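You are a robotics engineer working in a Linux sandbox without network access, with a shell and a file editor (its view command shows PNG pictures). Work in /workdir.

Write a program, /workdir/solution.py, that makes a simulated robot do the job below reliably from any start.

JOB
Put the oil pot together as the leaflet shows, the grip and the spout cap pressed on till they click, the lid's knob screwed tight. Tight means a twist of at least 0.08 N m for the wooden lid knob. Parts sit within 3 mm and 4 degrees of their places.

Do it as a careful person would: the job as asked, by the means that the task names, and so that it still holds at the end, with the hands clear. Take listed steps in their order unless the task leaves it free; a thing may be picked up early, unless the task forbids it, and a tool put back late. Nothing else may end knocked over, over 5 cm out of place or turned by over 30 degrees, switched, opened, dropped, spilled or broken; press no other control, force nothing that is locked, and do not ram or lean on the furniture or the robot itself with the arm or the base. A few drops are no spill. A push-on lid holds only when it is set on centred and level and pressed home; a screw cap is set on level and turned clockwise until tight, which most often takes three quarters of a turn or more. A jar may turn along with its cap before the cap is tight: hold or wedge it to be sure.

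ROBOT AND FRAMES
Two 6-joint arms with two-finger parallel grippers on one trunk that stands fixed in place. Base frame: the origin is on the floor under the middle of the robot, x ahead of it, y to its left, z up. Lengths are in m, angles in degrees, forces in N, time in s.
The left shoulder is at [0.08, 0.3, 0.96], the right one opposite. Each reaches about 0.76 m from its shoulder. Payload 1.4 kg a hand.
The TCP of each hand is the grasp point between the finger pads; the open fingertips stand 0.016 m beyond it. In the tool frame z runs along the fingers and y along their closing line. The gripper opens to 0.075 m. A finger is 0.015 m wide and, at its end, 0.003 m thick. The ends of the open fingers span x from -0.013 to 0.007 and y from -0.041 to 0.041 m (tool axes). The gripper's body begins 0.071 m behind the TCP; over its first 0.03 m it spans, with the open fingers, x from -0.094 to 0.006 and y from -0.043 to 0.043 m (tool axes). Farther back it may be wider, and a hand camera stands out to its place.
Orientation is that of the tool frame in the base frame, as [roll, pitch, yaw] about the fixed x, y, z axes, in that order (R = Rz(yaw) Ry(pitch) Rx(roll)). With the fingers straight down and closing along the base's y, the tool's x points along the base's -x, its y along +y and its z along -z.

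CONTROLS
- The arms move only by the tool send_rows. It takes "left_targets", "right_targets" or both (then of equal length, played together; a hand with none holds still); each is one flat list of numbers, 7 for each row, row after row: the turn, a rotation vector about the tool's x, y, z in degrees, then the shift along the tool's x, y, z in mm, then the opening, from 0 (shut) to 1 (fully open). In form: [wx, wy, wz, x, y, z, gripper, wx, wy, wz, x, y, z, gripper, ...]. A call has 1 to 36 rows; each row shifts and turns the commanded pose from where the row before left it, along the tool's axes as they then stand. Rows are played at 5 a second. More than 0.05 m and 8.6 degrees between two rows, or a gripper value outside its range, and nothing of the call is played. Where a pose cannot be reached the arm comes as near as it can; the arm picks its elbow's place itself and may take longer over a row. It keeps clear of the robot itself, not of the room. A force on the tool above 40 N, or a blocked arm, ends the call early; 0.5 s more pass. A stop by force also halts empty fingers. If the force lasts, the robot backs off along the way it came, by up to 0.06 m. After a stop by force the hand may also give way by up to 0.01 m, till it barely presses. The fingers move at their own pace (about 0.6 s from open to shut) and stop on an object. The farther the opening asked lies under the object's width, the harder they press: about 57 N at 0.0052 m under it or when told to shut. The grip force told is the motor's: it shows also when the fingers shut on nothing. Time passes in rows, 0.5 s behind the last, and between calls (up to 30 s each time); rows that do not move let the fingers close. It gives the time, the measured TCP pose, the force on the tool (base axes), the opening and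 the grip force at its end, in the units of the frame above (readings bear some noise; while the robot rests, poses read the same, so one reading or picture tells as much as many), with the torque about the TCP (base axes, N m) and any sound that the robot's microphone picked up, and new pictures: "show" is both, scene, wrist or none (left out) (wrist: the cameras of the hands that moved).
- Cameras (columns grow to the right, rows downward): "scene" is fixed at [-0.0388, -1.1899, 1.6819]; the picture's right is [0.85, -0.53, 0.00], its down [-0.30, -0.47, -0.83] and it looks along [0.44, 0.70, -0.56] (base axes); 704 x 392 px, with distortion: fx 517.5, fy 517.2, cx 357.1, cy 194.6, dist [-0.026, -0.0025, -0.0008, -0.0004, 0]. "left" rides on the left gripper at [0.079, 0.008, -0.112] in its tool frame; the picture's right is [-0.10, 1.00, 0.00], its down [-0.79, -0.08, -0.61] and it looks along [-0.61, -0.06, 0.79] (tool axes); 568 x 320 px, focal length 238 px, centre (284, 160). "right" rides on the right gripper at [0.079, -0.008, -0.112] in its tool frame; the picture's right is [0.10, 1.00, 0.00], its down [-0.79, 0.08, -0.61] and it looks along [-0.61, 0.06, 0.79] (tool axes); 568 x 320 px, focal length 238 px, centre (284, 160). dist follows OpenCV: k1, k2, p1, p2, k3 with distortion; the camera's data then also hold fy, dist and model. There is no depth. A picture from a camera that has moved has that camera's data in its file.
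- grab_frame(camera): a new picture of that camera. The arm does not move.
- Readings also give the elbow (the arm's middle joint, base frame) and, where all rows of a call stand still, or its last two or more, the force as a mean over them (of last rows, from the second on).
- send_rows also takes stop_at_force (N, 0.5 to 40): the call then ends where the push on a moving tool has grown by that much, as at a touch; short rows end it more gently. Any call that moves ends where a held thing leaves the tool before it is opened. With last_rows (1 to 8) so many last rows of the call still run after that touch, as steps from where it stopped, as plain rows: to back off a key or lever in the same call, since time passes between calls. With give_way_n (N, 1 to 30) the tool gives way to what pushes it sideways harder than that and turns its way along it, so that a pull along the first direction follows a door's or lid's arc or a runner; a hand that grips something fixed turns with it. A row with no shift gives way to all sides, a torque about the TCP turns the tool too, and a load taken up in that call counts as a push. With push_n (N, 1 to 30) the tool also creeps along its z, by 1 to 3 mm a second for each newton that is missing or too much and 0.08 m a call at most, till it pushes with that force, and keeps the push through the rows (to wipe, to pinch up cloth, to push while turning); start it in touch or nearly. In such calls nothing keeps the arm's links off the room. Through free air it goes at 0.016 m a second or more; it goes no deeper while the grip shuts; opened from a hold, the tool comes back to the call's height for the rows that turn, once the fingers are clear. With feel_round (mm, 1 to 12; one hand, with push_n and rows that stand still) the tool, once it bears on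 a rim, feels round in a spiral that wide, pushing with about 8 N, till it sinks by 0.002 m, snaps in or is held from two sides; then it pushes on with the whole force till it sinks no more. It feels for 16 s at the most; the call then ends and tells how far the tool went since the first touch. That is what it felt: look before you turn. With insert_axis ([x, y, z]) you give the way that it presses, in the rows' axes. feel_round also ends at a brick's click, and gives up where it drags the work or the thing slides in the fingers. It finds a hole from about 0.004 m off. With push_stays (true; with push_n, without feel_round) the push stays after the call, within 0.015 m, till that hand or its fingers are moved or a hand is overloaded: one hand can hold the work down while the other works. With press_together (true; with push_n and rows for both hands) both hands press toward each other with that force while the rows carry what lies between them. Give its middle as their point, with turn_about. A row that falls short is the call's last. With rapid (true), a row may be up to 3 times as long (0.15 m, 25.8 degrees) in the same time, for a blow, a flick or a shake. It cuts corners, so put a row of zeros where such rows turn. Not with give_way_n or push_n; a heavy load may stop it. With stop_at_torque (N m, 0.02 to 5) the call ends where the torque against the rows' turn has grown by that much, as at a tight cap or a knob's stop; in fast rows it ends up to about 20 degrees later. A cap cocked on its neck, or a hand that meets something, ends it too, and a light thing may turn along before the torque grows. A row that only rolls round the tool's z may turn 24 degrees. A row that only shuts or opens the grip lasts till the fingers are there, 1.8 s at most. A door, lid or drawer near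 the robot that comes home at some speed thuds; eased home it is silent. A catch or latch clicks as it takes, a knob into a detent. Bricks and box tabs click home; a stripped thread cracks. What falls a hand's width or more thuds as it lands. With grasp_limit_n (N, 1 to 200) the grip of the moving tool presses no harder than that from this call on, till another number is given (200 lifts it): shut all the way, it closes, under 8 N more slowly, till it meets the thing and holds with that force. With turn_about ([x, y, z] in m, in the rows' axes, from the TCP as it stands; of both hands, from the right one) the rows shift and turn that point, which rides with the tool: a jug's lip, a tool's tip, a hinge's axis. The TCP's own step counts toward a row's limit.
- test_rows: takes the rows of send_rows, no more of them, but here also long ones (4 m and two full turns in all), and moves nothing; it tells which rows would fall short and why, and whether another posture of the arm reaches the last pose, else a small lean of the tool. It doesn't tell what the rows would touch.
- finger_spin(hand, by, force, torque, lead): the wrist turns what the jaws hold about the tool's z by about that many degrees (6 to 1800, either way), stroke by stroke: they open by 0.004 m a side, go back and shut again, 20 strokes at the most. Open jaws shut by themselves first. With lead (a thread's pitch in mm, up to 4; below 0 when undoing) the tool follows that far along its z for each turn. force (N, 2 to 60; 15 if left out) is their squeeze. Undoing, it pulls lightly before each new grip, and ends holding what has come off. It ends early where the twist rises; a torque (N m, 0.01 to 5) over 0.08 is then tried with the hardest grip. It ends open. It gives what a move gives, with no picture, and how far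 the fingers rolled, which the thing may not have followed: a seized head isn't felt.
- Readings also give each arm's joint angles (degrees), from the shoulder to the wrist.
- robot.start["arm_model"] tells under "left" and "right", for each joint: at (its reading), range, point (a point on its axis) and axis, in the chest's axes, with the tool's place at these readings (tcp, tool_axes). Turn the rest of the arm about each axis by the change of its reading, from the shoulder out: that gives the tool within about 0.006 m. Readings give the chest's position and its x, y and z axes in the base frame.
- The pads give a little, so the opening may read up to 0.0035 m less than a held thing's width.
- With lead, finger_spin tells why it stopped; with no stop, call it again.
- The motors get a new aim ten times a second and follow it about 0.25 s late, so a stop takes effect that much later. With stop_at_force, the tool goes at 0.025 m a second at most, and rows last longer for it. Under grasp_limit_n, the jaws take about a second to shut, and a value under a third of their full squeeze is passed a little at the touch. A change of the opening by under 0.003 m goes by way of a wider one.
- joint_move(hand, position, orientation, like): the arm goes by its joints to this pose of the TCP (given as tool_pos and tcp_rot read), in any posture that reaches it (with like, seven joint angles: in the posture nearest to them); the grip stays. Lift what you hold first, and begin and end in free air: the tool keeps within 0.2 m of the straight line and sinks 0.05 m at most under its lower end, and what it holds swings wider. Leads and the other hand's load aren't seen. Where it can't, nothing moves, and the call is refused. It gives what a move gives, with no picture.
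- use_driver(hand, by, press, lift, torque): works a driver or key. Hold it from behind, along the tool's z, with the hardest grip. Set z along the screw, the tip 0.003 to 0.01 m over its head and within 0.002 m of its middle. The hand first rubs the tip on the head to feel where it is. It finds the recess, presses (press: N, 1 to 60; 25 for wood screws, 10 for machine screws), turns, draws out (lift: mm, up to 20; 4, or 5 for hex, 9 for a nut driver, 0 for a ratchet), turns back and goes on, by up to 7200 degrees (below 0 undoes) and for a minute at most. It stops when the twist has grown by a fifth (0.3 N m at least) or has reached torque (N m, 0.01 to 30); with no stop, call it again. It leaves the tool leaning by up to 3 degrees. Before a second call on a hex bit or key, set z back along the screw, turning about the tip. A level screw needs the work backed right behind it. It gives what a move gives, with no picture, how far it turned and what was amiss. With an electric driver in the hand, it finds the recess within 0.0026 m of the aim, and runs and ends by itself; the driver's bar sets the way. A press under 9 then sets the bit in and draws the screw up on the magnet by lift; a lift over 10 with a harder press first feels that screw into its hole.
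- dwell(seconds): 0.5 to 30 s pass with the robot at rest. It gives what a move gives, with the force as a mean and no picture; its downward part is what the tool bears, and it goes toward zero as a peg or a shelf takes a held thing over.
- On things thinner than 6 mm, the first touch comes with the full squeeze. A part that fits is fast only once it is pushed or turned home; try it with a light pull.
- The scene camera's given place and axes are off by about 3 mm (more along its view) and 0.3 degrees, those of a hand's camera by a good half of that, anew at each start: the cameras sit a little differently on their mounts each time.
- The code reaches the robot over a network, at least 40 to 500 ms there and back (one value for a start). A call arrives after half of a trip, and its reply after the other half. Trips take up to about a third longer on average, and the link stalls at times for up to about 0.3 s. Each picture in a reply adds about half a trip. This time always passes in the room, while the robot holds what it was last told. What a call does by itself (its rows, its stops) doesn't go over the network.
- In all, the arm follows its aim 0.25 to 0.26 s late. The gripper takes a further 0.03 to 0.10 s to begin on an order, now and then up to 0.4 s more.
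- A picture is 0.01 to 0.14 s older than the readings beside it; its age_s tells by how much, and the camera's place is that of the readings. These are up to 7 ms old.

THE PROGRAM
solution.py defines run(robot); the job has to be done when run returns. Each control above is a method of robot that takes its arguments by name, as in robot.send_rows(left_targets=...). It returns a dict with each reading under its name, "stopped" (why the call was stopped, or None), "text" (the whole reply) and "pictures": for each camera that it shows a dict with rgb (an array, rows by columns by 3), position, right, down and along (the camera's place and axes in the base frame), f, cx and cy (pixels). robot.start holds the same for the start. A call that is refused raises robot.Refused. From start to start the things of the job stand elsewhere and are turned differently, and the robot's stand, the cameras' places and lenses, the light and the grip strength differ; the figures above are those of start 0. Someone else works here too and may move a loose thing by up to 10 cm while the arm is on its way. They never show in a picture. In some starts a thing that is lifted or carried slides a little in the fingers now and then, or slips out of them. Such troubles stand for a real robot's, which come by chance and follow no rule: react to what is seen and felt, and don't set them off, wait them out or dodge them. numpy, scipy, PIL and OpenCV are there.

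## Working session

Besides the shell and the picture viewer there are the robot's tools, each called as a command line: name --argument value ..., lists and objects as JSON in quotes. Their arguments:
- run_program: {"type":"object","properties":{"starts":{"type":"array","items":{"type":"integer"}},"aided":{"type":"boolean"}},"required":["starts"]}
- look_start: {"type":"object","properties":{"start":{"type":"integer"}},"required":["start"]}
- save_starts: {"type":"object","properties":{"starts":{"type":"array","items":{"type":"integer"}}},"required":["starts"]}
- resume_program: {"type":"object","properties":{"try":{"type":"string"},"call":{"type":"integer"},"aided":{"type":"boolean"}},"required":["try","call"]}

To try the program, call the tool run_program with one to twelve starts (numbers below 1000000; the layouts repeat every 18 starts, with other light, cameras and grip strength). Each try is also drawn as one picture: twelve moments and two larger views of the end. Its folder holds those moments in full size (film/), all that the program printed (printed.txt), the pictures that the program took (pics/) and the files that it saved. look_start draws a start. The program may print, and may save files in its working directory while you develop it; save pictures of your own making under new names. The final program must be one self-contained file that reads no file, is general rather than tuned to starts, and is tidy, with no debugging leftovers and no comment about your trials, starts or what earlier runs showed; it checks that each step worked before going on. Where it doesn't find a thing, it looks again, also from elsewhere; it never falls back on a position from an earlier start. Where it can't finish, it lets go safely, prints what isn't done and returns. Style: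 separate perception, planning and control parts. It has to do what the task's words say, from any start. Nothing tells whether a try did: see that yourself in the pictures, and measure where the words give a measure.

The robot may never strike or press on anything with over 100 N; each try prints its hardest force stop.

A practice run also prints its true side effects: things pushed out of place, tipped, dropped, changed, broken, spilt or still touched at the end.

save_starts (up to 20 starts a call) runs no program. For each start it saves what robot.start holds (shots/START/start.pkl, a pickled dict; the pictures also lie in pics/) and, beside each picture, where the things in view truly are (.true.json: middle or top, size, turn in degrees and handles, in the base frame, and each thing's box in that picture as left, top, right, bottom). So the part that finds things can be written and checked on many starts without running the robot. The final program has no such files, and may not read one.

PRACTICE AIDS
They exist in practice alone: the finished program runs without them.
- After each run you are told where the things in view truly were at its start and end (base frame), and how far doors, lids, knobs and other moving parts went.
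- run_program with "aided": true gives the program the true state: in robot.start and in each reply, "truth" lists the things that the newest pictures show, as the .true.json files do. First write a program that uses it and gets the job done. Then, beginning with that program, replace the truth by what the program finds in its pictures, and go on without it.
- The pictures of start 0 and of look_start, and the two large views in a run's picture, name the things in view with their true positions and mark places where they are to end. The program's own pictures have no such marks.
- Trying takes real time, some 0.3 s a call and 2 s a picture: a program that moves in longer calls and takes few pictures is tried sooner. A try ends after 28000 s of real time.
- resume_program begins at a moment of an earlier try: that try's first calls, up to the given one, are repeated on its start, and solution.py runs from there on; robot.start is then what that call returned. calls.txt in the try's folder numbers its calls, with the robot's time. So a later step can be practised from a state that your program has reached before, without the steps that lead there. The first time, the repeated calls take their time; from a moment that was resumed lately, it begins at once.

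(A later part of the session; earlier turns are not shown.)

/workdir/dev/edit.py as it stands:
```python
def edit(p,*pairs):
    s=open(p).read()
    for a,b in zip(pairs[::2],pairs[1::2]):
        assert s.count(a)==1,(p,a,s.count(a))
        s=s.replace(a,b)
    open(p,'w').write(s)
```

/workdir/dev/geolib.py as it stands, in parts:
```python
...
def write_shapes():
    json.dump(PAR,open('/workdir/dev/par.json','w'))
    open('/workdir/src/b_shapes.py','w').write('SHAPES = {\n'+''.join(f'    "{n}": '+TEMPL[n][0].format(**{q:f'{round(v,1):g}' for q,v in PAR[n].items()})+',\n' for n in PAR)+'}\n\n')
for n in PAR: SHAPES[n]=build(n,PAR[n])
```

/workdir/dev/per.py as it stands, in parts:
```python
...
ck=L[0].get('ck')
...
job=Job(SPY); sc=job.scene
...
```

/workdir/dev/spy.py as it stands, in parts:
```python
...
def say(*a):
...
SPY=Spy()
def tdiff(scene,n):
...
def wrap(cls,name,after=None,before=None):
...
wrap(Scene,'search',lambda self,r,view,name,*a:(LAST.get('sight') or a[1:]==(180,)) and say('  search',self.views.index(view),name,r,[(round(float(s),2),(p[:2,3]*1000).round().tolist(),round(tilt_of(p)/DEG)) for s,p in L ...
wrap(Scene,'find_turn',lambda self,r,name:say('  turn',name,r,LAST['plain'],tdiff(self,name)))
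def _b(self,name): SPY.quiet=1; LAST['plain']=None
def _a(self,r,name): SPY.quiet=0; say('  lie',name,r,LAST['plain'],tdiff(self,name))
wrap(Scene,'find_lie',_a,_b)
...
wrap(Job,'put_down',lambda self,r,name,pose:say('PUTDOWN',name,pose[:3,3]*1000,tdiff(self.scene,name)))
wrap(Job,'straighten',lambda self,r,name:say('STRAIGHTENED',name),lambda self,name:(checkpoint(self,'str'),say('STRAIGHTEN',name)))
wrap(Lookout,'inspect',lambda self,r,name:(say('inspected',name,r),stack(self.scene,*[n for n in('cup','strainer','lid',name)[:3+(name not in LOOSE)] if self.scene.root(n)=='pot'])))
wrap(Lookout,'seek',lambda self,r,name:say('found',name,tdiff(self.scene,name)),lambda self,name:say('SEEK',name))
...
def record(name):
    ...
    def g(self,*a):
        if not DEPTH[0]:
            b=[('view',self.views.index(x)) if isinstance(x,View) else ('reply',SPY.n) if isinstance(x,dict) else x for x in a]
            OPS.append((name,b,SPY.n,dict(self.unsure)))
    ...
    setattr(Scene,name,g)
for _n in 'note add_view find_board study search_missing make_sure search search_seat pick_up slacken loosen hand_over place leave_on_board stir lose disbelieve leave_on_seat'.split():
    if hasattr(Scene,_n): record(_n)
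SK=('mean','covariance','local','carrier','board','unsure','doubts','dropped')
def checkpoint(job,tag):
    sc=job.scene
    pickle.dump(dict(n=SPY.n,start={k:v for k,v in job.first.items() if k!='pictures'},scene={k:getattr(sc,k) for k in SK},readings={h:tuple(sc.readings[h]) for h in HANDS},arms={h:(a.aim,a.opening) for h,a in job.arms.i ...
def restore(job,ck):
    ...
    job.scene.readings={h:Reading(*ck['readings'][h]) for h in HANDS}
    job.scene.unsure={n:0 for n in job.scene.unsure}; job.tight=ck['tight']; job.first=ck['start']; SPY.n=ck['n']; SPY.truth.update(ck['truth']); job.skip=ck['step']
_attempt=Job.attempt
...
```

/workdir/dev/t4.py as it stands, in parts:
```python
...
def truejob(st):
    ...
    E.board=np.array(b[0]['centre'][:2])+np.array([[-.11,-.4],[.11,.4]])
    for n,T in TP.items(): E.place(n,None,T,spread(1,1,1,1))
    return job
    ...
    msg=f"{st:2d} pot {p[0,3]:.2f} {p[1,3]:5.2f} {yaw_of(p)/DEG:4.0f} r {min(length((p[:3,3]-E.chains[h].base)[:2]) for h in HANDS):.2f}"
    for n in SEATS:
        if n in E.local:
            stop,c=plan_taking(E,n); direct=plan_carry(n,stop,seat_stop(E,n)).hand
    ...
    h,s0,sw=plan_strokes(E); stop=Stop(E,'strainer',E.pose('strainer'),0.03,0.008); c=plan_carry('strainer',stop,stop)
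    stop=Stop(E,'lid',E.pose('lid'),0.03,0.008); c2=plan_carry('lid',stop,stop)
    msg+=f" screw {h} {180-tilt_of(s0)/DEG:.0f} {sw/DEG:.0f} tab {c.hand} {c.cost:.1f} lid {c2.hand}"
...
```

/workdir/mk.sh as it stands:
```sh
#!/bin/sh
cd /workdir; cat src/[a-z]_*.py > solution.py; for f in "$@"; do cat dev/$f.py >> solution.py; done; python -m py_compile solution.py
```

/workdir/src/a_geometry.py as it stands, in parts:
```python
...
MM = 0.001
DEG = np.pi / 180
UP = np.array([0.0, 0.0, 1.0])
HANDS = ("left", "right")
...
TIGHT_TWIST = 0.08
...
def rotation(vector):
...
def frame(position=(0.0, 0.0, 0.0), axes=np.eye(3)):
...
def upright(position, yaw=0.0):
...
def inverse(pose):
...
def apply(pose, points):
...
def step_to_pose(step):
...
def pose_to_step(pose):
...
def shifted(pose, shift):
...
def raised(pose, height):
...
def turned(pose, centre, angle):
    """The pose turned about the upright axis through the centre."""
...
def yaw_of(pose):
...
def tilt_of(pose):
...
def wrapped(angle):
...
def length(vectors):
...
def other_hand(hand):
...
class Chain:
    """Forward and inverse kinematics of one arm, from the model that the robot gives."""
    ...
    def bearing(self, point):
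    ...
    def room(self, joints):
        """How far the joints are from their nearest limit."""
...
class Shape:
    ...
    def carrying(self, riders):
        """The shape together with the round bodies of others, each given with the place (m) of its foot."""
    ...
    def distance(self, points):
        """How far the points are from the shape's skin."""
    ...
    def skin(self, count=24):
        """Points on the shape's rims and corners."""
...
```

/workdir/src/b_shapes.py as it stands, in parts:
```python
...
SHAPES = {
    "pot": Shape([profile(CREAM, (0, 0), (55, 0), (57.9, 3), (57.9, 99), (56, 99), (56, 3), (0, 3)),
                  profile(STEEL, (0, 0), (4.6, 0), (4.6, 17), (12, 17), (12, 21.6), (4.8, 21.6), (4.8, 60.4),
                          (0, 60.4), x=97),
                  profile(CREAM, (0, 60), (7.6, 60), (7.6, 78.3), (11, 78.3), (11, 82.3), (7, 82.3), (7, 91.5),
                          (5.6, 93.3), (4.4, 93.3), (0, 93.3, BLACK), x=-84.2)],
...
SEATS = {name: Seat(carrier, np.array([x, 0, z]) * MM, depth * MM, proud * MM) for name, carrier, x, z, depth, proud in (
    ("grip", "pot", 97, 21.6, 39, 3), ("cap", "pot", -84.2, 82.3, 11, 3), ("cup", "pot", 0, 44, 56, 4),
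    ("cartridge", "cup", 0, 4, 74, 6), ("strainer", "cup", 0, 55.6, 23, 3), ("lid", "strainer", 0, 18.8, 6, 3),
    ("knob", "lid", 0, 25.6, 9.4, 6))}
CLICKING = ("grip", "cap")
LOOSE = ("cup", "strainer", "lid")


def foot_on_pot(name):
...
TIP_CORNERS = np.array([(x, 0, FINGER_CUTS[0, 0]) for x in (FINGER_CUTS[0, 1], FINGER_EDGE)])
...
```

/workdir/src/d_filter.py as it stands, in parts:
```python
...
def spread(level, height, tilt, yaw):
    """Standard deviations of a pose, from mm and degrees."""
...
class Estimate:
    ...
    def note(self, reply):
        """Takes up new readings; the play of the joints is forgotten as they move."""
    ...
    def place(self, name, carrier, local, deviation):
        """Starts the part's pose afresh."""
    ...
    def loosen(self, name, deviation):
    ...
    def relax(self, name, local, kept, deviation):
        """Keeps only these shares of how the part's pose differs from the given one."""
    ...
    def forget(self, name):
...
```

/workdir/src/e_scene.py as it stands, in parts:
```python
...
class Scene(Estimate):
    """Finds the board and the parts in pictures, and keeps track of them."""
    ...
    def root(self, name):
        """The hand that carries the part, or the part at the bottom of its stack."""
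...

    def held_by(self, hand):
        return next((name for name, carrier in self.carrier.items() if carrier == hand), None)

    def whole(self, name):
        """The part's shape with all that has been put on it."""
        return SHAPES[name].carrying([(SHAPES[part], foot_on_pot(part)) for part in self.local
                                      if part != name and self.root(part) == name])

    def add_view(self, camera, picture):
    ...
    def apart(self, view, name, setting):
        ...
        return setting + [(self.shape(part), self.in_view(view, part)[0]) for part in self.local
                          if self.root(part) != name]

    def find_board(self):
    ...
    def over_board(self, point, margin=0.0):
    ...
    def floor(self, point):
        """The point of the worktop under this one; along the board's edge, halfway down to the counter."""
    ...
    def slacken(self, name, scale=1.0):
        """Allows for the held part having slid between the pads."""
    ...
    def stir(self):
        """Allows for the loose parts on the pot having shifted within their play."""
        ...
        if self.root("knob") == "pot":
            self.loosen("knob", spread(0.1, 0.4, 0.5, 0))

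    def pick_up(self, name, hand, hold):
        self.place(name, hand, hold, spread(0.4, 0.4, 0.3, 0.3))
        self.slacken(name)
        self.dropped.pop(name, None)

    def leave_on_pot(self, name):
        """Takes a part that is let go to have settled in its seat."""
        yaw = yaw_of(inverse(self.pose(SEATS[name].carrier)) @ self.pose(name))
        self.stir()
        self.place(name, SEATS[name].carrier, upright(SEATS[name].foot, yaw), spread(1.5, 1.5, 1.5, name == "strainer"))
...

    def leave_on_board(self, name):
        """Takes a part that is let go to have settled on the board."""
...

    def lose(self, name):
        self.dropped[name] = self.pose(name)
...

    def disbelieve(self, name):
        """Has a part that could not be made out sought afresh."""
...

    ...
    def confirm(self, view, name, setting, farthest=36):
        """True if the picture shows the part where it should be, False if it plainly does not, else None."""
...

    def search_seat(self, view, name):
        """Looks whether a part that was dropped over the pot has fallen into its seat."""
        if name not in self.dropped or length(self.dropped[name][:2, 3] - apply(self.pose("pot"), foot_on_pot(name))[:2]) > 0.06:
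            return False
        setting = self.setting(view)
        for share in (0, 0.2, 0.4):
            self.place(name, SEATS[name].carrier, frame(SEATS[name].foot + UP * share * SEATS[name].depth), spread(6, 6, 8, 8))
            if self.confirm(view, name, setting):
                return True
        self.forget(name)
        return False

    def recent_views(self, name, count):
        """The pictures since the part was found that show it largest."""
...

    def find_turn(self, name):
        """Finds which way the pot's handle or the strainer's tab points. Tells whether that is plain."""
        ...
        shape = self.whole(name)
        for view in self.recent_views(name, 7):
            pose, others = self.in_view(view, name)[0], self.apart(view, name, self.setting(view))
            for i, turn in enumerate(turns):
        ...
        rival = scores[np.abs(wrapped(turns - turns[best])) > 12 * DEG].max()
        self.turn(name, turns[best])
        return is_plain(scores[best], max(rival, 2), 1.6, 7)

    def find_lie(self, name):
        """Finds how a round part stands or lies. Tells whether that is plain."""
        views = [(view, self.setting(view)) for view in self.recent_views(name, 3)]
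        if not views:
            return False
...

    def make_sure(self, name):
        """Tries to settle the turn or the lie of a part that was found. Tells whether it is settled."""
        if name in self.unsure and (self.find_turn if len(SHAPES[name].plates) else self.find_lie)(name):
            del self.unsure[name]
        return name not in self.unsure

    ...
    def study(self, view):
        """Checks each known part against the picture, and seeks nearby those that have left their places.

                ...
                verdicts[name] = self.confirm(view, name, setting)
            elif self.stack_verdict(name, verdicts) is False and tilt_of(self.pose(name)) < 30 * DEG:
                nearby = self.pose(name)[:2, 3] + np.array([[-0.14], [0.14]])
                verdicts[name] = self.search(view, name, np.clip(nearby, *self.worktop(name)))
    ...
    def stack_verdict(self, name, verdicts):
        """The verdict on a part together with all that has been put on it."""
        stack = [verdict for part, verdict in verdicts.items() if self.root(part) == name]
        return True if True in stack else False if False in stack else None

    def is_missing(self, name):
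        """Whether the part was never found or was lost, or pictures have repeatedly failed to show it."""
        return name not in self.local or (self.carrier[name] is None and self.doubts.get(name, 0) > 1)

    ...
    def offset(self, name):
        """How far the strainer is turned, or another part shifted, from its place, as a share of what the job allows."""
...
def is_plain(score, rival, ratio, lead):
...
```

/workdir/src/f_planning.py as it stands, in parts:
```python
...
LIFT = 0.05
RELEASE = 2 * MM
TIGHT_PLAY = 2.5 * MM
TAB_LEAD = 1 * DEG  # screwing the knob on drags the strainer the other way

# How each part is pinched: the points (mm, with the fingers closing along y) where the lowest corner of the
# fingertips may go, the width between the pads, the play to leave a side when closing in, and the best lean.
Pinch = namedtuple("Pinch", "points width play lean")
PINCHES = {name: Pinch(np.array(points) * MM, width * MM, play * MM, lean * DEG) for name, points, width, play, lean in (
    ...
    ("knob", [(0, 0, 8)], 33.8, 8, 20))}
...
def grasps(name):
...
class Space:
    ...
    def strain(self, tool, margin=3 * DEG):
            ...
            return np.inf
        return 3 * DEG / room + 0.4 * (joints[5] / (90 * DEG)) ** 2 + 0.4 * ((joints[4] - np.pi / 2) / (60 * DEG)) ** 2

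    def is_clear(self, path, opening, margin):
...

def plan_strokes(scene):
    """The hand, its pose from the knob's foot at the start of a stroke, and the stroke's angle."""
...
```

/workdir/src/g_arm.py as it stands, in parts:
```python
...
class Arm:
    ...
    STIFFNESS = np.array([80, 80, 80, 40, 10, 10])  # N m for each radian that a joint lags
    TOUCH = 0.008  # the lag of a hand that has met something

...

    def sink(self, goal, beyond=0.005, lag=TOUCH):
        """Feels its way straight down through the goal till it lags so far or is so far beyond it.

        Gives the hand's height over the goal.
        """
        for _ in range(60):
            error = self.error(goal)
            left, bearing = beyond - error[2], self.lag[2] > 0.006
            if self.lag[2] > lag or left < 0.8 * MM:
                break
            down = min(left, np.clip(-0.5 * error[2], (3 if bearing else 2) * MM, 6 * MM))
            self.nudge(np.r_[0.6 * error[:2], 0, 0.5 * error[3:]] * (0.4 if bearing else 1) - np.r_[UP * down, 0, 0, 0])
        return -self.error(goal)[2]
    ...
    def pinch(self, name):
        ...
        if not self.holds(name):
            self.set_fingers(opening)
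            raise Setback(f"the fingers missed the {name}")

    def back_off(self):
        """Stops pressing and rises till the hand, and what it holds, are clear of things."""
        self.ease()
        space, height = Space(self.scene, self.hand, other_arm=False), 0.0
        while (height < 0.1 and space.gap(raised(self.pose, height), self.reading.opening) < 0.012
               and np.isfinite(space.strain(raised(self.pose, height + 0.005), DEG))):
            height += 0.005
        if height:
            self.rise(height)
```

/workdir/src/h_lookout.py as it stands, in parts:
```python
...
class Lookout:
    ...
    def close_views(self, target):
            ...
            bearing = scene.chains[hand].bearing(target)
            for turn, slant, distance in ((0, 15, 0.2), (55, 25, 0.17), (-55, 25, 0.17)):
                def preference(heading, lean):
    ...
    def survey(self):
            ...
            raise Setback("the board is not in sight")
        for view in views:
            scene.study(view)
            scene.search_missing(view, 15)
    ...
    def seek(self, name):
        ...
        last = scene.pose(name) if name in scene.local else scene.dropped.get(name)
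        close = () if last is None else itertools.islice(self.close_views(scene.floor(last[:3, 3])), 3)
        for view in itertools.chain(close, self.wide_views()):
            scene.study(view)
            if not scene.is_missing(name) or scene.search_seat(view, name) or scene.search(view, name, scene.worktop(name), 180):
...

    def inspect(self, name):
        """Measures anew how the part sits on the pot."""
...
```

```bash
cd /workdir && cp -r src src_old3 && cat > /tmp/ed1.py <<'EOF'
exec(open('/workdir/dev/edit.py').read())
edit('src/b_shapes.py',
'''LOOSE = ("cup", "strainer", "lid")
''','''LOOSE = ("cup", "strainer", "lid")
HANDLES = {"pot": "grip", "strainer": "strainer", "lid": "knob"}  # what is pinched to shift a part where it sits
''')
edit('src/e_scene.py',
'''    def held_by(self, hand):''','''    def stack(self, name):
        """The part and all that has been put on it."""
        return [name] + [part for rider, carrier in self.carrier.items() if carrier == name for part in self.stack(rider)]

    def held_by(self, hand):''',
'''        """The part's shape with all that has been put on it."""
        return SHAPES[name].carrying([(SHAPES[part], foot_on_pot(part)) for part in self.local
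                                      if part != name and self.root(part) == name])
''','''        """The shape of the part's stack."""
        return SHAPES[name].carrying([(SHAPES[part], foot_on_pot(part) - foot_on_pot(name)) for part in self.stack(name)[1:]])
''',
'''                          if self.root(part) != name]
''','''                          if part not in self.stack(name)]
''',
'''            self.loosen("knob", spread(0.1, 0.4, 0.5, 0))
''','''            self.relax("knob", frame(SEATS["knob"].foot), [0, 0, 1, 0.5, 0.5, 1], spread(0.3, 0.4, 0.5, 0))
''',
'''        self.slacken(name)
        self.dropped.pop(name, None)
''','''        self.slacken(name)
        for record in (self.dropped, self.unsure, self.doubts):
            record.pop(name, None)
''',
'''        yaw = yaw_of(inverse(self.pose(SEATS[name].carrier)) @ self.pose(name))
''','''        yaw = yaw_of(inverse(self.pose(SEATS[name].carrier)) @ self.pose(name)) * (name == "strainer")
''',
'''    def lose(self, name):''','''    def leave_shifted(self, name, handle_pose):
        """Takes a part to have slid along with its handle."""
        before = self.pose(HANDLES[name])
        shift, turn = (handle_pose - before)[:3, 3] * [1, 1, 0], yaw_of(handle_pose @ inverse(before))
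        pose = shifted(turned(self.pose(name), before[:3, 3], turn), shift)
        self.local[name] = inverse(self.pose(self.carrier[name])) @ pose
        self.stir()
        self.loosen("pot", spread(1, 0, 0, 1) * (1 + length(shift) / 0.012))

    def lose(self, name):''',
'''    def disbelieve(self, name):''','''    def doubt(self, name):
        """Has the part looked at closely before it is handled again."""
        self.doubts[name] = 2
        if self.carrier[name] is None:
            self.unsure.setdefault(name, len(self.views))

    def disbelieve(self, name):''',
'''    def search_seat(self, view, name):
        """Looks whether a part that was dropped over the pot has fallen into its seat."""
        if name not in self.dropped or length(self.dropped[name][:2, 3] - apply(self.pose("pot"), foot_on_pot(name))[:2]) > 0.06:
            return False
''','''    def is_over_seat(self, name, pose):
        return name in SEATS and length(pose[:2, 3] - apply(self.pose("pot"), foot_on_pot(name))[:2]) < 0.06

    def search_seat(self, view, name):
        """Looks whether a part that was dropped over the pot has fallen into its seat."""
        if name not in self.dropped or not self.is_over_seat(name, self.dropped[name]):
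            return False
''',
'''            if self.confirm(view, name, setting):
                return True
        self.forget(name)
''','''            if self.confirm(view, name, setting):
                self.doubts[name] = 0
                return True
        self.forget(name)
''',
'''    def find_turn(self, name):''','''    def find_turn(self, name, views):''',
'''        for view in self.recent_views(name, 7):
''','''        for view in views:
''',
'''        self.turn(name, turns[best])
        return is_plain(scores[best], max(rival, 2), 1.6, 7)

    def find_lie(self, name):''','''        plain = is_plain(scores[best], max(rival, 2), 1.6, 7)
        self.turn(name, turns[best] * plain)
        return plain

    def find_lie(self, name, views):''',
'''for view in self.recent_views(name, 3)]
''','''for view in views[:3]]
''',
'''        if name in self.unsure and (self.find_turn if len(SHAPES[name].plates) else self.find_lie)(name):
''','''        find = self.find_turn if len(SHAPES[name].plates) else self.find_lie
        if name in self.unsure and find(name, self.recent_views(name)):
''',
'''    def recent_views(self, name, count):''','''    def recent_views(self, name, count=7):''',
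'''            elif self.stack_verdict(name, verdicts) is False and tilt_of(self.pose(name)) < 30 * DEG:
''','''            elif not self.carrier[name] and self.stack_verdict(name, verdicts) is False and tilt_of(self.pose(name)) < 30 * DEG:
''',
'''        """The verdict on a part together with all that has been put on it."""
        stack = [verdict for part, verdict in verdicts.items() if self.root(part) == name]
''','''        """The verdict on the part's stack as a whole."""
        stack = [verdicts.get(part) for part in self.stack(name)]
''',
'''(self.carrier[name] is None and self.doubts.get(name, 0) > 1)''','''(self.carrier[name] not in HANDS and self.doubts.get(name, 0) > 1)''')

edit('src/f_planning.py',
'''TAB_LEAD = 1 * DEG  # screwing the knob on drags the strainer the other way
''','''TAB_LEAD = 1 * DEG  # screwing the knob on drags the strainer the other way
EASY_REACH = 0.49  # from an arm's foot
DRAW = 0.04  # how far a pot beyond easy reach is drawn nearer
''',
'''        return 3 * DEG / room + 0.4 * (joints[5] / (90 * DEG)) ** 2 + 0.4 * ((joints[4] - np.pi / 2) / (60 * DEG)) ** 2
''','''        stretch = (max(55 * DEG - joints[2], 0) / (15 * DEG)) ** 2
        wrist = 0.4 * (joints[5] / (90 * DEG)) ** 2 + 0.4 * ((joints[4] - np.pi / 2) / (60 * DEG)) ** 2
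        shunned = sum(1.5 * np.exp(-(length(joints - mishap) / (20 * DEG)) ** 2) for mishap in self.scene.mishaps[self.hand])
        return 3 * DEG / room + stretch + wrist + shunned
''')
s=open('src/f_planning.py').read()
i=s.index('def plan_strokes')
s=s[:i]+'''def plan_drawing(scene):
    """Where (pot's axes) to take the grip so that a far pot comes nearer; None if there is no need or no room."""
    pot, stack = scene.pose("pot"), scene.stack("pot")
    loose = [apply(scene.pose(name), SHAPES[name].skin()) for name in scene.local if name not in stack]

    def reaches(pose):
        return np.sort([length((pose[:3, 3] - chain.base)[:2]) for chain in scene.chains.values()])

    def rooms(pose):
        return np.array([min(scene.whole("pot").distance(apply(inverse(pose), skin)).min(), 0.06) for skin in loose])

    if "grip" not in stack or reaches(pot)[0] < EASY_REACH or any(scene.is_missing(name) for name in SEATS if name not in stack):
        return None
    goals = [shifted(pot, rotation(UP * heading * DEG) @ [-DRAW, 0, 0]) for heading in range(-90, 91, 10)]
    goals = [goal for goal in goals if scene.over_board(goal[:3, 3], 0.05) and reaches(goal)[0] < reaches(pot)[0] - DRAW / 2]
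    goals = sorted(goals, key=lambda goal: reaches(goal) @ [3, 1])[:5]
    goal = next((goal for goal in goals if np.all(rooms(goal) > rooms(pot) - 3 * MM)), None)
    return None if goal is None else inverse(pot) @ goal @ scene.local["grip"]


def plan_straightening(scene, name):
    """Where (pot's axes) to take the part's handle so that the part sits in the middle of its place."""
    pose = inverse(scene.pose("pot")) @ scene.pose(HANDLES[name])
    turn = TAB_LEAD - yaw_of(pose) if name == "strainer" else 0.0
    return frame(UP * pose[2, 3], rotation(UP * turn) @ pose[:3, :3])


def plan_strokes(scene):
    """The hand, its pose from the knob's foot in the middle of a stroke, and the stroke's angle."""
    foot = seat_pose(scene, "knob")[:3, 3]
    step, opening = 6 * DEG, PINCHES["knob"].width + 2 * PINCHES["knob"].play
    best = np.inf, None, None, None
    for hand, (lean, tools) in itertools.product(HANDS, grasps("knob")):
        if not 0 <= lean < 60 * DEG:
            continue
        space = Space(scene, hand, ["knob"], other_arm=False)
        poses = [upright(foot, space.chain.bearing(foot) + k * step) @ tools[0] for k in range(-12, 13)]
        strains = [space.strain(pose, 5 * DEG) if np.isfinite(space.strain(raised(pose, 0.035), DEG))
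                   and space.gap(pose, opening) > 0.008 else np.inf for pose in poses]
        for half in range(3, 11):
            for middle in range(half, len(poses) - half):
                cost = (lean / (25 * DEG)) ** 2 + 3 * (8 / half) ** 2 + max(strains[middle - half:middle + half + 1])
                if cost < best[0]:
                    best = cost, hand, shifted(poses[middle], -foot), 2 * half * step
    return best[1:]


'''
open('src/f_planning.py','w').write(s)

edit('src/g_arm.py',
'''    TOUCH = 0.008''','''    TOUCH = 0.012''',
'''    def sink(self, goal, beyond=0.005, lag=TOUCH):
        """Feels its way straight down through the goal till it lags so far or is so far beyond it.

        Gives the hand's height over the goal.
        """
''','''    def sink(self, goal, near=0.8 * MM):
        """Feels its way straight down till it is so near the goal or bears on something. Gives the height left."""
''',
'''            left, bearing = beyond - error[2], self.lag[2] > 0.006
            if self.lag[2] > lag or left < 0.8 * MM:
                break
            down = min(left, np.clip(-0.5 * error[2], (3 if bearing else 2) * MM, 6 * MM))
''','''            left, bearing = -error[2], self.lag[2] > 0.006
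            if self.lag[2] > self.TOUCH or left < near:
                break
            down = np.clip(left / 2, 3 * MM if bearing else min(left, 2 * MM), 6 * MM)
''',
'''            self.set_fingers(opening)
            raise Setback(f"the fingers missed the {name}")
''','''            self.set_fingers(opening)
            self.scene.doubt(name)
            raise Setback(f"the fingers missed the {name}")

    def release(self, name, rise):
        """Stops pressing, opens the fingers a little and lifts them off the part."""
        with contextlib.suppress(Setback):
            self.ease()
        self.set_fingers(PINCHES[name].width + 2 * (RELEASE if name == "cartridge" else 0.005))
        self.rise(rise)
''')

edit('src/h_lookout.py',
'((0, 15, 0.2), (55','((0, 15, 0.18), (55',
'''        close = () if last is None else itertools.islice(self.close_views(scene.floor(last[:3, 3])), 3)
        for view in itertools.chain(close, self.wide_views()):
''','''        spots = [] if last is None else [scene.floor(last[:3, 3])]
        if spots and scene.is_over_seat(name, last):
            spots.insert(0, self.top_of(name))
        close = [itertools.islice(self.close_views(spot), 3) for spot in spots]
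        for view in itertools.chain(*close, self.wide_views()):
''')
s=open('src/h_lookout.py').read()
i=s.index('    def inspect(')
s=s[:i]+'''    def top_of(self, name):
        """Where to look to see the part on the pot, and the strainer's tab with it."""
        aside = 0.035 if name in ("strainer", "lid") else 0.0
        return apply(self.scene.pose("pot"), foot_on_pot(name) + [0, -aside, SHAPES[name].height * (1 - 0.7 * (name == "lid"))])

    def inspect(self, name, count=2):
        """Measures anew how the part sits on the pot. Gives the pictures, up to so many, that showed it there."""
        views = itertools.islice(self.close_views(self.top_of(name)), count + 2)
        return list(itertools.islice((view for view in views if self.scene.study(view).get(name)), count))

    def inspect_top(self):
        """Measures anew which way the strainer's tab points and, once the lid is on, how that sits."""
        scene, first = self.scene, len(self.scene.views)
        if scene.root("lid") == "pot":
            seen = self.inspect("lid", 4) and scene.find_turn("strainer", scene.views[first:])
        else:
            seen = self.inspect("strainer")
        if not seen:
            raise Setback("the top of the pot cannot be made out")


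'''
open('src/h_lookout.py','w').write(s)
EOF
python /tmp/ed1.py
cat > src/i_job.py <<'EOF'
# ======================================================================================
# Control: the job
# ======================================================================================

class Job:
    """The steps of the leaflet. Each step's method does one move and tells whether the step is then done."""

    ATTEMPTS = 16

    def __init__(self, robot):
        self.troubles = (Setback, robot.Refused)
        self.scene = Scene({hand: Chain(robot.start, hand) for hand in HANDS})
        self.scene.note(robot.start)
        self.arms = {hand: Arm(robot, self.scene, hand) for hand in HANDS}
        self.lookout = Lookout(robot, self.scene, self.arms)
        self.slides = []  # the parts that have been shifted where they sit

    # Taking

    def check_unmoved(self, name, before, verdicts):
        """Gives up the move unless the part is still about where it was."""
        scene = self.scene
        step = pose_to_step(inverse(before) @ scene.pose(name)) * [1, 1, 1, 0.05, 0.05, 0.05]
        if scene.stack_verdict(name, verdicts) is False or length(step) > 0.012 or scene.root(name) in scene.unsure:
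            scene.doubt(name)
            raise Setback(f"the {name} is not where it was")

    def reach_round(self, name, stop, carry):
        """Brings the open fingers round the part, looking at it on the way. Gives the arm."""
        if carry.hand is None:
            raise Setback(f"neither hand can get at the {name}")
        scene, arm = self.scene, self.arms[carry.hand]
        self.lookout.park(other_hand(arm.hand))
        arm.travel(raised(stop.pose @ carry.pick, stop.rise), stop.opening)
        overlap = apply(stop.pose, SHAPES[name].skin())[:, 2].max() - apply(stop.pose @ carry.pick, TIP_CORNERS)[:, 2].min()
        clear = min(overlap + 0.012, stop.rise)
        for heights in ([clear], [clear, 0.012]):
            self.check_unmoved(name, stop.pose, self.lookout.look(arm.hand))
            tool = scene.pose(name) @ carry.pick
            arm.follow([raised(tool, height) for height in heights], stride=0.012)
        if arm.sink(tool) > 2 * MM:  # a finger has met something beside the part
            arm.ease()
            arm.settle(raised(tool, 0.009), attempts=4)
            arm.set_fingers(PINCHES[name].width + 2 * TIGHT_PLAY)
            arm.sink(tool)
        arm.ease()
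        arm.settle(tool, 1.2 * MM, 2 * MM, 4)
        if length(arm.error(tool)[:3]) > 5 * MM:
            scene.doubt(name)
            raise Setback(f"the fingers do not get round the {name}")
        return arm

    def grasp(self, name, stop, carry):
        """Shuts the fingers on the part. Gives the arm, and the part's pose in the hand as the pads square it."""
        arm = self.reach_round(name, stop, carry)
        arm.pinch(name)
        error = pose_to_step(inverse(arm.pose) @ self.scene.pose(name) @ carry.pick)
        return arm, step_to_pose(error * [1, 0, 1, 0, 1, 0]) @ inverse(carry.pick)

    def take(self, name):
        stop, carry = plan_taking(self.scene, name)
        arm, hold = self.grasp(name, stop, carry)
        self.scene.pick_up(name, arm.hand, hold)
        arm.rise(stop.rise)
        self.lookout.look(arm.hand)

    # Putting

    def approach(self, name, stop):
        """Carries the held part to over the stop. Gives the turn that it has there about its own axis."""
        arm = self.arms[self.scene.carrier[name]]
        tool = stop.best((arm.hand, 0))[1]
        self.lookout.park(other_hand(arm.hand))
        arm.travel(raised(stop.pose @ tool, stop.rise))
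        self.scene.slacken(name)
        return upright((0, 0, 0), yaw_of(tool @ self.scene.local[name]))

    def put_down(self, name, pose):
        """Sets the held part on the board."""
        scene, arm = self.scene, self.arms[self.scene.carrier[name]]
        if pose is None:
            raise Setback(f"the {name} cannot be put down as it is held")
        spin = self.approach(name, Stop(scene, name, pose, LIFT, RELEASE, holding(scene, name)))
        self.lookout.look(arm.hand)
        tool = pose @ spin @ inverse(scene.local[name])
        arm.follow([raised(tool, 0.012)], stride=0.012)
        if arm.sink(raised(tool, -MM)) > 7 * MM:
            raise Setback(f"something is under the {name}")
        scene.leave_on_board(name)
        arm.release(name, LIFT)
        self.lookout.look(arm.hand)

    def line_up(self, name, stop):
        """Holds the part just over its seat. Gives the tool's pose with the part home, and the cameras that watch."""
        scene, arm, seat = self.scene, self.arms[self.scene.carrier[name]], SEATS[name]
        pot = scene.pose("pot")
        spin = self.approach(name, stop)
        scene.loosen("pot", spread(1, 0, 0, 0.5))
        self.check_unmoved("pot", pot, self.lookout.look(arm.hand))
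        cameras = self.lookout.watch(arm.hand, raised(seat_pose(scene, name), seat.depth)[:3, 3])
        for watching in (cameras[1:], cameras):
            for camera in watching:
                self.lookout.look(camera)
            self.check_unmoved("pot", pot, {})
            tool = seat_pose(scene, name) @ spin @ inverse(scene.local[name])
            if length(arm.error(raised(tool, seat.depth + 0.008))[:3]) > 0.012:
                arm.follow([raised(tool, seat.depth + 0.010)], stride=0.012)
            arm.settle(raised(tool, seat.depth + 0.006), 0.8 * MM, 2.5 * MM)
            scene.slacken(name, 0.3)
        return tool, cameras

    def press_on(self, arm, name, tool):
        """Slides the part onto its post, and presses harder and harder till it clicks."""
        if arm.sink(raised(tool, -4 * MM)) > 0.012 and not arm.clicked:
            raise Setback(f"the {name} does not go on")
        touching, point = arm.reading.pose, self.scene.pose(name)[:3, 3]
        for force in (3, 4.5, 6, 7.5, 9, 11, 14, 18, 24):
            if not arm.clicked and arm.error(tool)[2] < (3 + force / 2) * MM:  # any deeper, the pot is tipping
                arm.move([arm.pressing(touching, point, force)], stride=0.01)
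        if not arm.clicked:
            raise Setback(f"the {name} did not click")

    def lower_in(self, arm, name, tool):
        """Lowers the part into its seat, or as far as there is room to open the fingers."""
        space, opening = Space(self.scene, arm.hand, [name]), PINCHES[name].width + 2 * RELEASE
        heights = np.arange(22 if name == "cartridge" else 0) * MM
        short = max((height for height in heights if space.gap(raised(tool, height), opening) < 2 * MM), default=0)
        tool = raised(tool, 0.8 * MM if name in LOOSE else short)  # pressing would push what has play aside
        if arm.sink(tool) > SEATS[name].proud:
            raise Setback(f"the {name} does not go in")
        if name in LOOSE:
            arm.settle(tool, attempts=4)

    def put_on(self, name, stop):
        scene, arm = self.scene, self.arms[self.scene.carrier[name]]
        tool, cameras = self.line_up(name, stop)
        (self.press_on if name in CLICKING else self.lower_in)(arm, name, tool)
        scene.leave_on_pot(name)
        arm.release(name, max(SEATS[name].depth + arm.error(tool)[2], 0.03))
        if not any([self.lookout.look(camera).get(name) for camera in cameras] + [arm.clicked]):
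            if not self.lookout.inspect(name):
                scene.lose(name)

    def is_seated(self, name):
        scene = self.scene
        if scene.root(name) != "pot":
            return False
        if name in CLICKING:
            return any(arm.clicked for arm in self.arms.values())
        return (scene.local[name][2, 3] - SEATS[name].foot[2] < SEATS[name].proud
                and tilt_of(scene.local[name]) < (8 if name == "knob" else 3.5) * DEG)

    # Shifting

    def slide(self, name, goal):
        """Shifts and turns the part where it sits, by taking its handle to the goal (pot's axes)."""
        scene, handle = self.scene, HANDLES[name]
        self.slides.append(name)
        stop = Stop(scene, handle, scene.pose(handle), 0.05 if handle == "grip" else 0.03, PINCHES[handle].play)
        arm, hold = self.grasp(handle, stop, plan_carry(handle, stop, stop))
        try:
            tool = scene.pose("pot") @ goal @ inverse(hold)
            arm.nudge(0.9 * arm.error(tool), stride=0.004)
            arm.settle(tool, (3 if name == "pot" else 0.6) * MM)
        finally:
            scene.leave_shifted(name, arm.pose @ hold)
            arm.release(handle, stop.rise)

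    def draw_in(self):
        """Draws a pot that stands far off a little nearer, once."""
        goal = None if "pot" in self.slides else plan_drawing(self.scene)
        if goal is not None:
            self.slide("pot", goal)
            self.scene.doubt("pot")
            self.lookout.locate("pot")

    # Screwing

    def stroke(self, arm, middle, angle, force, pace, **options):
        """Grips the knob anew and turns it, pressing the lid down so that it holds still. Tells whether it stopped."""
        scene = self.scene
        axis = seat_pose(scene, "knob")[:3, 3]
        start = turned(shifted(middle, axis + UP * 2 * MM), axis, angle / 2)
        back = wrapped(yaw_of(arm.pose @ inverse(start)))
        arm.set_fingers(PINCHES["knob"].width + 2 * PINCHES["knob"].play)
        arm.follow([turned(start, axis, turn) for turn in np.linspace(back, 0, int(abs(back) / (7.5 * DEG)) + 2)[1:]], rest=1)
        arm.settle(start, 1.2 * MM, 2 * MM, 3)
        arm.pinch("knob")
        scene.stir()
        scene.loosen("pot", spread(0.4, 0, 0, 0.4))
        self.lookout.look(arm.hand)
        axis = scene.pose("knob")[:3, 3]
        inward = np.clip(2 * (scene.pose("pot")[:3, 3] - axis), -5 * MM, 5 * MM) * [1, 1, 0]
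        return arm.twist(axis, angle, inward, force, pace, **options)

    def screw(self):
        """Turns the knob till it is snug, and gives it the last twist. Tells whether it is tight."""
        scene = self.scene
        hand, middle, sweep = plan_strokes(scene)
        if hand is None:
            raise Setback("neither hand can turn the knob")
        stop = Stop(scene, "knob", scene.pose("knob"), 0.03, PINCHES["knob"].play)
        arm = self.reach_round("knob", stop, Carry(0, hand, inverse(stop.pose) @ shifted(middle, stop.pose[:3, 3])))
        try:
            for _ in range(round(1440 * DEG / sweep)):
                if self.stroke(arm, middle, sweep, 7, 5 * DEG, stop_at_torque=0.05):
                    self.stroke(arm, middle, 26 * DEG, 13, 2 * DEG)
                    if self.stroke(arm, middle, 20 * DEG, 13, 1.5 * DEG, stop_at_torque=TIGHT_TWIST):
                        return True
            return False
        finally:
            scene.stir()
            scene.loosen("pot", spread(1.5, 0, 0, 1.5))
            arm.release("knob", stop.rise)

    # The steps

    def mount(self, name):
        scene = self.scene
        self.lookout.locate("pot")
        self.lookout.locate(name)
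        if self.is_seated(name):
            return name != "strainer" or self.square_up(0.7, "strainer")
        if scene.carrier[name] not in HANDS:
            self.draw_in()
            self.take(name)
        holds = holding(scene, name)
        stop = seat_stop(scene, name, holds)
        if plan_carry(name, stop, stop).hand:
            self.put_on(name, stop)
        else:
            self.put_down(name, plan_relay(scene, name, None, holds)[1])
        return False

    def tighten(self):
        if not self.mount("knob"):
            return False
        self.draw_in()
        return self.screw()

    def square_up(self, share, *names):
        """Straightens the part that is most off its place, unless all are within this share of what the job allows.

        Each straightening of a part lets it be taken with a greater share.
        """
        self.lookout.locate("pot")
        self.lookout.inspect_top()
        for name in names:
            if self.scene.offset(name) > min(share + 0.1 * self.slides.count(name), 1):
                self.slide(name, plan_straightening(self.scene, name))
                return False
        return True

    def withdraw(self):
        """Sets down what is still held, and takes the hands clear."""
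        for hand in HANDS:
            name = self.scene.held_by(hand)
            if name:
                self.put_down(name, plan_aside(self.scene, name))
        for hand in HANDS:
            self.lookout.park(hand)
        return True

    def recover(self):
        """After a setback: notes what has slipped out of the fingers, and backs the hands off."""
        for arm in self.arms.values():
            name = self.scene.held_by(arm.hand)
            self.scene.mishaps[arm.hand].append(arm.reading.joints)
            with contextlib.suppress(*self.troubles):
                if name in CLICKING and arm.clicked:
                    self.scene.leave_on_pot(name)
                    arm.release(name, SEATS[name].depth)
                elif name and not arm.holds(name):
                    self.scene.lose(name)
                arm.back_off()

    def attempt(self, step):
        """Repeats the step, recovering from setbacks, till it is done. Tells whether it is."""
        for arm in self.arms.values():
            arm.clicked = False
            self.scene.mishaps[arm.hand].clear()
        for _ in range(self.ATTEMPTS):
            try:
                if step():
                    return True
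            except self.troubles as trouble:
                print(f"Setback: {trouble}.")
                self.recover()
        return False

    def run(self):
        steps = [("find the parts", self.lookout.survey)]
        steps += [(f"put the {name} on", functools.partial(self.mount, name)) for name in SEATS]
        steps += [("screw the knob tight", self.tighten),
                  ("set the strainer and the lid straight", functools.partial(self.square_up, 0.55, "strainer", "lid"))]
        while steps and self.attempt(steps[0][1]):
            print(f"Done: {steps.pop(0)[0]}.")
        if not self.attempt(self.withdraw):
            steps.append(("take the hands clear", None))
        print("Not done: " + "; ".join(text for text, _ in steps) + "." if steps else "The oil pot is put together.")


def run(robot):
    Job(robot).run()
EOF
cat dev/per.py
```

```text
# per.py RUN [stop call]: perception-only replay of the recorded scene operations with the present source
import sys,pickle,glob,os
RUN=sys.argv[1]; os.makedirs('/tmp/rp/'+RUN,exist_ok=True); os.chdir('/tmp/rp/'+RUN)
for f in sorted(glob.glob(os.environ.get('SRC','/workdir/src')+'/[a-z]_*.py'))+['/workdir/dev/spy.py']: exec(compile(open(f).read(),f,'exec'))
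L,_=pickle.load(open(f'/workdir/runs/{RUN}/spy.pkl','rb')); N={r['n']:r for r in L}; ops=pickle.load(open(f'/workdir/runs/{RUN}/ops.pkl','rb'))
STOP=int(sys.argv[2]) if len(sys.argv)>2 else 1e9
TRACE[0]=sys.stdout; SPY.start=L[0]; SPY.Refused=KeyError
ck=L[0].get('ck')
if ck: SPY.start=ck['start']
job=Job(SPY); sc=job.scene
if ck: restore(job,ck)
FITS=[]
wrap(Scene,'fuse',lambda self,r,view,name,fit,*a:SPY.quiet or FITS.append(dict(n=SPY.n,i=self.views.index(view),cam=view.camera,name=name,fit=tuple(fit),s=self.surprise,ok=r,root=self.root(name),told=view.told_pose,rd={h:tuple(x) for h,x in view.readings.items()},true=tpose(name),est=self.pose(name))))
if os.path.exists('/workdir/dev/patch.py'): exec(open('/workdir/dev/patch.py').read())
ERR=[]
for name,args,n,unsure in ops:
    if n>STOP: break
    SPY.n=n; SPY.see(N[n]); SPY.t=N[n].get('time_s') or SPY.t
    a=[(sc.views[x[1]] if x[0]=='view' else N[x[1]]) if isinstance(x,tuple) and isinstance(x[0],str) else x for x in args]
    if name=='add_view': a[1]=a[1]['pictures'][a[0]]
    if name=='make_sure' and a[0] in unsure and a[0] in sc.unsure: sc.unsure[a[0]]=min(unsure[a[0]],sc.unsure[a[0]])
    try: r=(globals().get('op_'+name) or getattr(sc,name))(*a)
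    except KeyError as e: say('KEYERROR',name,e); continue
    if name=='study':
        for p in ('cup','strainer','lid'):
            if r.get(p) and sc.root(p)=='pot' and tpose(p) is not None:
                m=pose_to_step(inverse(tpose('pot')@frame(foot_on_pot(p)))@tpose(p))/U; e=sc.misfit(p)/U
                ERR.append((p,sc.root('lid')=='pot',*(e-m)[[0,1,2,5]])); say('   SITS',p,e,tmis(p))
s=np.array([f['s'] for f in FITS]); print('SUM',RUN,'fits',len(s),'median %.1f mean(clip70) %.2f'%(np.median(s),np.minimum(s,70).mean()),'>20:',(s>20).sum(),'>70:',(s>70).sum())
for p,l in(('cup',0),('cup',1),('strainer',0),('strainer',1),('lid',1)):
    e=np.array([x[2:] for x in ERR if x[:2]==(p,l)])
    if len(e): print('SUM  ',p,l,len(e),'mean',e.mean(0)[:3+(p=='strainer')],'rms',np.sqrt((e**2).mean(0))[:3+(p=='strainer')])
for h in HANDS: print('SUM  ',h,*[(k[1],(sc.mean[v]/(U if k[1]=='foot' else DEG)).round(1).tolist()) for k,v in sc.at.items() if k[0]==h and k[1]!='play'])
pickle.dump((L,SPY.pics),open('spy.pkl','wb')); pickle.dump(FITS,open('fits.pkl','wb'))
```

```bash
cd /workdir && cat > /tmp/ed2.py <<'EOF'
exec(open('/workdir/dev/edit.py').read())
edit('dev/spy.py',
"wrap(Scene,'find_turn',lambda self,r,name:say('  turn',name,r,LAST['plain'],tdiff(self,name)))","wrap(Scene,'find_turn',lambda self,r,name,v:say('  turn',name,r,len(v),LAST['plain'],tdiff(self,name)))",
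"def _b(self,name): SPY.quiet=1","def _b(self,name,v): SPY.quiet=1",
"def _a(self,r,name): SPY.quiet=0; say('  lie',name,r,","def _a(self,r,name,v): SPY.quiet=0; say('  lie',name,r,len(v),",
"wrap(Job,'straighten',lambda self,r,name:say('STRAIGHTENED',name),lambda self,name:(checkpoint(self,'str'),say('STRAIGHTEN',name)))",
"wrap(Job,'slide',lambda self,r,name,g:say('SLID',name,self.scene.pose(name)[:3,3]*1000),lambda self,name,g:(checkpoint(self,'slide'),say('SLIDE',name,self.scene.pose(name)[:3,3]*1000)))\nwrap(Lookout,'inspect_top',lambda self,r:stack(self.scene,'strainer'))",
"wrap(Lookout,'inspect',lambda self,r,name:(say('inspected',name,r)","wrap(Lookout,'inspect',lambda self,r,name,*a:(say('inspected',name,len(r))",
"b=[('view',self.views.index(x)) if isinstance(x,View) else","b=[('view',self.views.index(x)) if isinstance(x,View) else ('views',[self.views.index(v) for v in x]) if isinstance(x,list) else",
"loosen hand_over place leave_on_board stir lose disbelieve leave_on_seat'","loosen place leave_on_board stir lose disbelieve leave_on_pot leave_shifted doubt find_turn'",
"'doubts','dropped')","'doubts','dropped','mishaps')",
"tight=job.tight","slides=job.slides",
"job.tight=ck['tight']","job.slides=ck['slides']")
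edit('dev/per.py',"sc.views[x[1]] if x[0]=='view' else","sc.views[x[1]] if x[0]=='view' else [sc.views[i] for i in x[1]] if x[0]=='views' else",
"for p in ('cup','strainer','lid'):","for p in ('cup','strainer','lid','knob'):","('lid',1)):","('lid',1),('knob',1)):")
edit('dev/t4.py',"""    for n in SEATS:
        if n in E.local:""","""    drawn=False
    for n in list(SEATS)+['screw']:
        g=None if drawn else plan_drawing(E)
        if g is not None:
            drawn=True; stop=Stop(E,'grip',E.pose('grip'),0.05,0.008); c=plan_carry('grip',stop,stop)
            E.leave_shifted('pot',E.pose('pot')@g); msg+=f" DRAW{((E.pose('pot')-p)[:2,3]*1000).round()}{c.hand}/{c.cost:.1f}"
        if n=='screw': break
        if n in E.local:""",
"""stop=Stop(E,'lid',E.pose('lid'),0.03,0.008); c2=plan_carry('lid',stop,stop)""","""stop=Stop(E,'knob',E.pose('knob'),0.03,0.008); c2=plan_carry('knob',stop,stop)""",
"""    for n,T in TP.items(): E.place""","""    E.is_missing=lambda n:False
    for n,T in TP.items(): E.place""")
EOF
python /tmp/ed2.py; ./mk.sh spy; export OMP_NUM_THREADS=1; (python dev/t4.py 0 1 2 3 4 5 6 7 8 > /tmp/a.txt 2>&1 &) ; python dev/t4.py 27 28 11 12 31 14 15 16 17 > /tmp/b.txt 2>&1; sleep 20; cat /tmp/a.txt /tmp/b.txt
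```

```text
 0 pot 0.52 -0.18  104 r 0.48 grip:r25/0.4 cap:r15/1.0 cup:r30/1.1 cart:r30/0.6 stra:r10/0.6via lid:r45/1.6 knob:r25/0.2 screw right 25 120 tab right 4.5 lid right 4.2
 1 pot 0.50  0.01  -91 r 0.52 grip:r20/0.3 cap:l35/1.8 DRAW[-38.  14.]right/0.5 cup:l20/0.8 cart:r30/0.6 stra:r20/0.4 lid:l20/0.2 knob:r30/0.4 screw left 25 108 tab left 0.9 lid left 4.7
 2 pot 0.43  0.00  -19 r 0.47 grip:l30/5.7 cap:l15/0.9 cup:l20/0.8 cart:r20/0.2 stra:r20/0.3 lid:l20/0.2 knob:r25/0.3 screw left 25 120 tab right 0.9 lid right 5.1
 3 pot 0.51 -0.01   71 r 0.54 grip:l30/0.5 cap:r15/1.1 DRAW[-38. -14.]left/1.1 cup:l30/1.0 cart:r25/0.3 stra:r40/2.5 lid:l30/0.5 knob:r25/0.3 screw right 30 108 tab None inf lid right 3.9
 4 pot 0.47 -0.13  178 r 0.44 grip:r20/0.3 cap:r25/1.1 cup:r30/1.1 cart:r20/0.2 stra:r10/0.8via lid:l40/1.5 knob:r25/0.2 screw right 15 120 tab left 2.2 lid right 4.4
 5 pot 0.45 -0.05  -89 r 0.46 grip:r20/0.2 cap:l15/1.1 cup:l30/1.0 cart:r20/0.2 stra:r30/1.8via lid:l30/0.5 knob:r25/0.2 screw right 20 120 tab right 0.9 lid right 5.2
 6 pot 0.54 -0.04  178 r 0.55 grip:l25/0.4 DRAW[-39.  -7.]right/0.3 cap:r35/1.8 cup:l35/1.3 cart:r25/0.4 stra:r15/0.3via lid:l35/0.8 knob:r30/0.3 screw right 35 108 tab left 2.2 lid right 3.6
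 7 pot 0.50  0.05  -90 r 0.51 grip:r25/0.3 DRAW[-39.   7.]right/0.5 cap:r40/2.2 cup:l20/0.8 cart:r30/0.8 stra:r25/0.5 lid:l20/0.2 knob:r35/0.5 screw left 25 120 tab left 0.8 lid left 3.9
 8 pot 0.50 -0.14  -90 r 0.47 grip:r20/0.2 cap:r20/1.0 cup:r35/1.3 cart:r20/0.2 stra:r20/0.2 lid:l45/2.1 knob:r25/0.2 screw right 25 120 tab right 0.7 lid right 3.4
27 pot 0.40  0.05  -90 r 0.42 grip:r20/0.3 cap:l15/1.0 cup:l20/0.7 cart:r25/0.3 stra:r20/0.6 lid:l15/0.2 knob:r25/0.4 screw left 10 120 tab left 0.9 lid left 5.1
28 pot 0.58 -0.07  100 r 0.57 grip:r45/2.0 DRAW[-39.  -7.]left/0.9 cap:r25/1.1 cup:l45/2.2 cart:r30/0.6 stra:r40/3.2 lid:l45/1.6 knob:r30/0.5 screw right 40 108 tab None inf lid right 3.1
11 pot 0.55  0.00  -90 r 0.57 grip:r30/0.5 cap:l30/1.3 DRAW[-38. -14.]right/0.7 cup:l35/1.3 cart:r30/0.7 stra:r20/0.4 lid:l35/0.8 knob:r35/0.5 screw right 40 108 tab right 0.9 lid right 3.1
12 pot 0.50 -0.10  -90 r 0.48 grip:r35/0.8 cap:l30/1.4 cup:r35/1.6 cart:r25/0.3 stra:r15/0.8via lid:l40/1.5 knob:r25/0.2 screw right 25 108 tab right 0.8 lid right 4.4
31 pot 0.55 -0.05  -90 r 0.55 grip:r25/0.4 cap:l30/1.5 DRAW[-39.  -7.]right/0.8 cup:l40/1.7 cart:r25/0.5 stra:r20/0.3 lid:l40/1.2 knob:r30/0.3 screw right 35 108 tab right 0.8 lid right 3.2
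14 pot 0.50  0.01  -90 r 0.53 grip:r40/1.2 cap:r40/2.2 cup:l30/1.0 cart:l30/0.8 DRAW[-38.  14.]right/1.0 stra:r20/1.1 lid:l20/0.3 knob:r30/0.4 screw left 30 120 tab left 0.9 lid left 3.8
15 pot 0.49 -0.05  -89 r 0.50 grip:r40/1.6 cap:l20/1.2 DRAW[-39.  -7.]right/0.7 cup:l30/1.1 cart:r20/0.2 stra:r 5/2.0 lid:l30/0.5 knob:r20/0.2 screw right 20 120 tab right 0.8 lid right 3.9
16 pot 0.54  0.04  -85 r 0.55 grip:l50/3.0 cap:l20/1.0 cup:l35/1.3 DRAW[-39.   7.]right/1.2 cart:r35/1.3 stra:r25/0.5 lid:l25/0.3 knob:r40/0.9 screw left 35 120 tab left 0.9 lid left 3.5
17 pot 0.43 -0.10   -3 r 0.42 grip:r25/0.4 cap:l25/1.2 cup:l30/1.2 cart:r25/0.3 stra:r15/2.1 lid:l30/0.7 knob:r20/0.2 screw right 10 120 tab right 1.4 lid right 4.4
```

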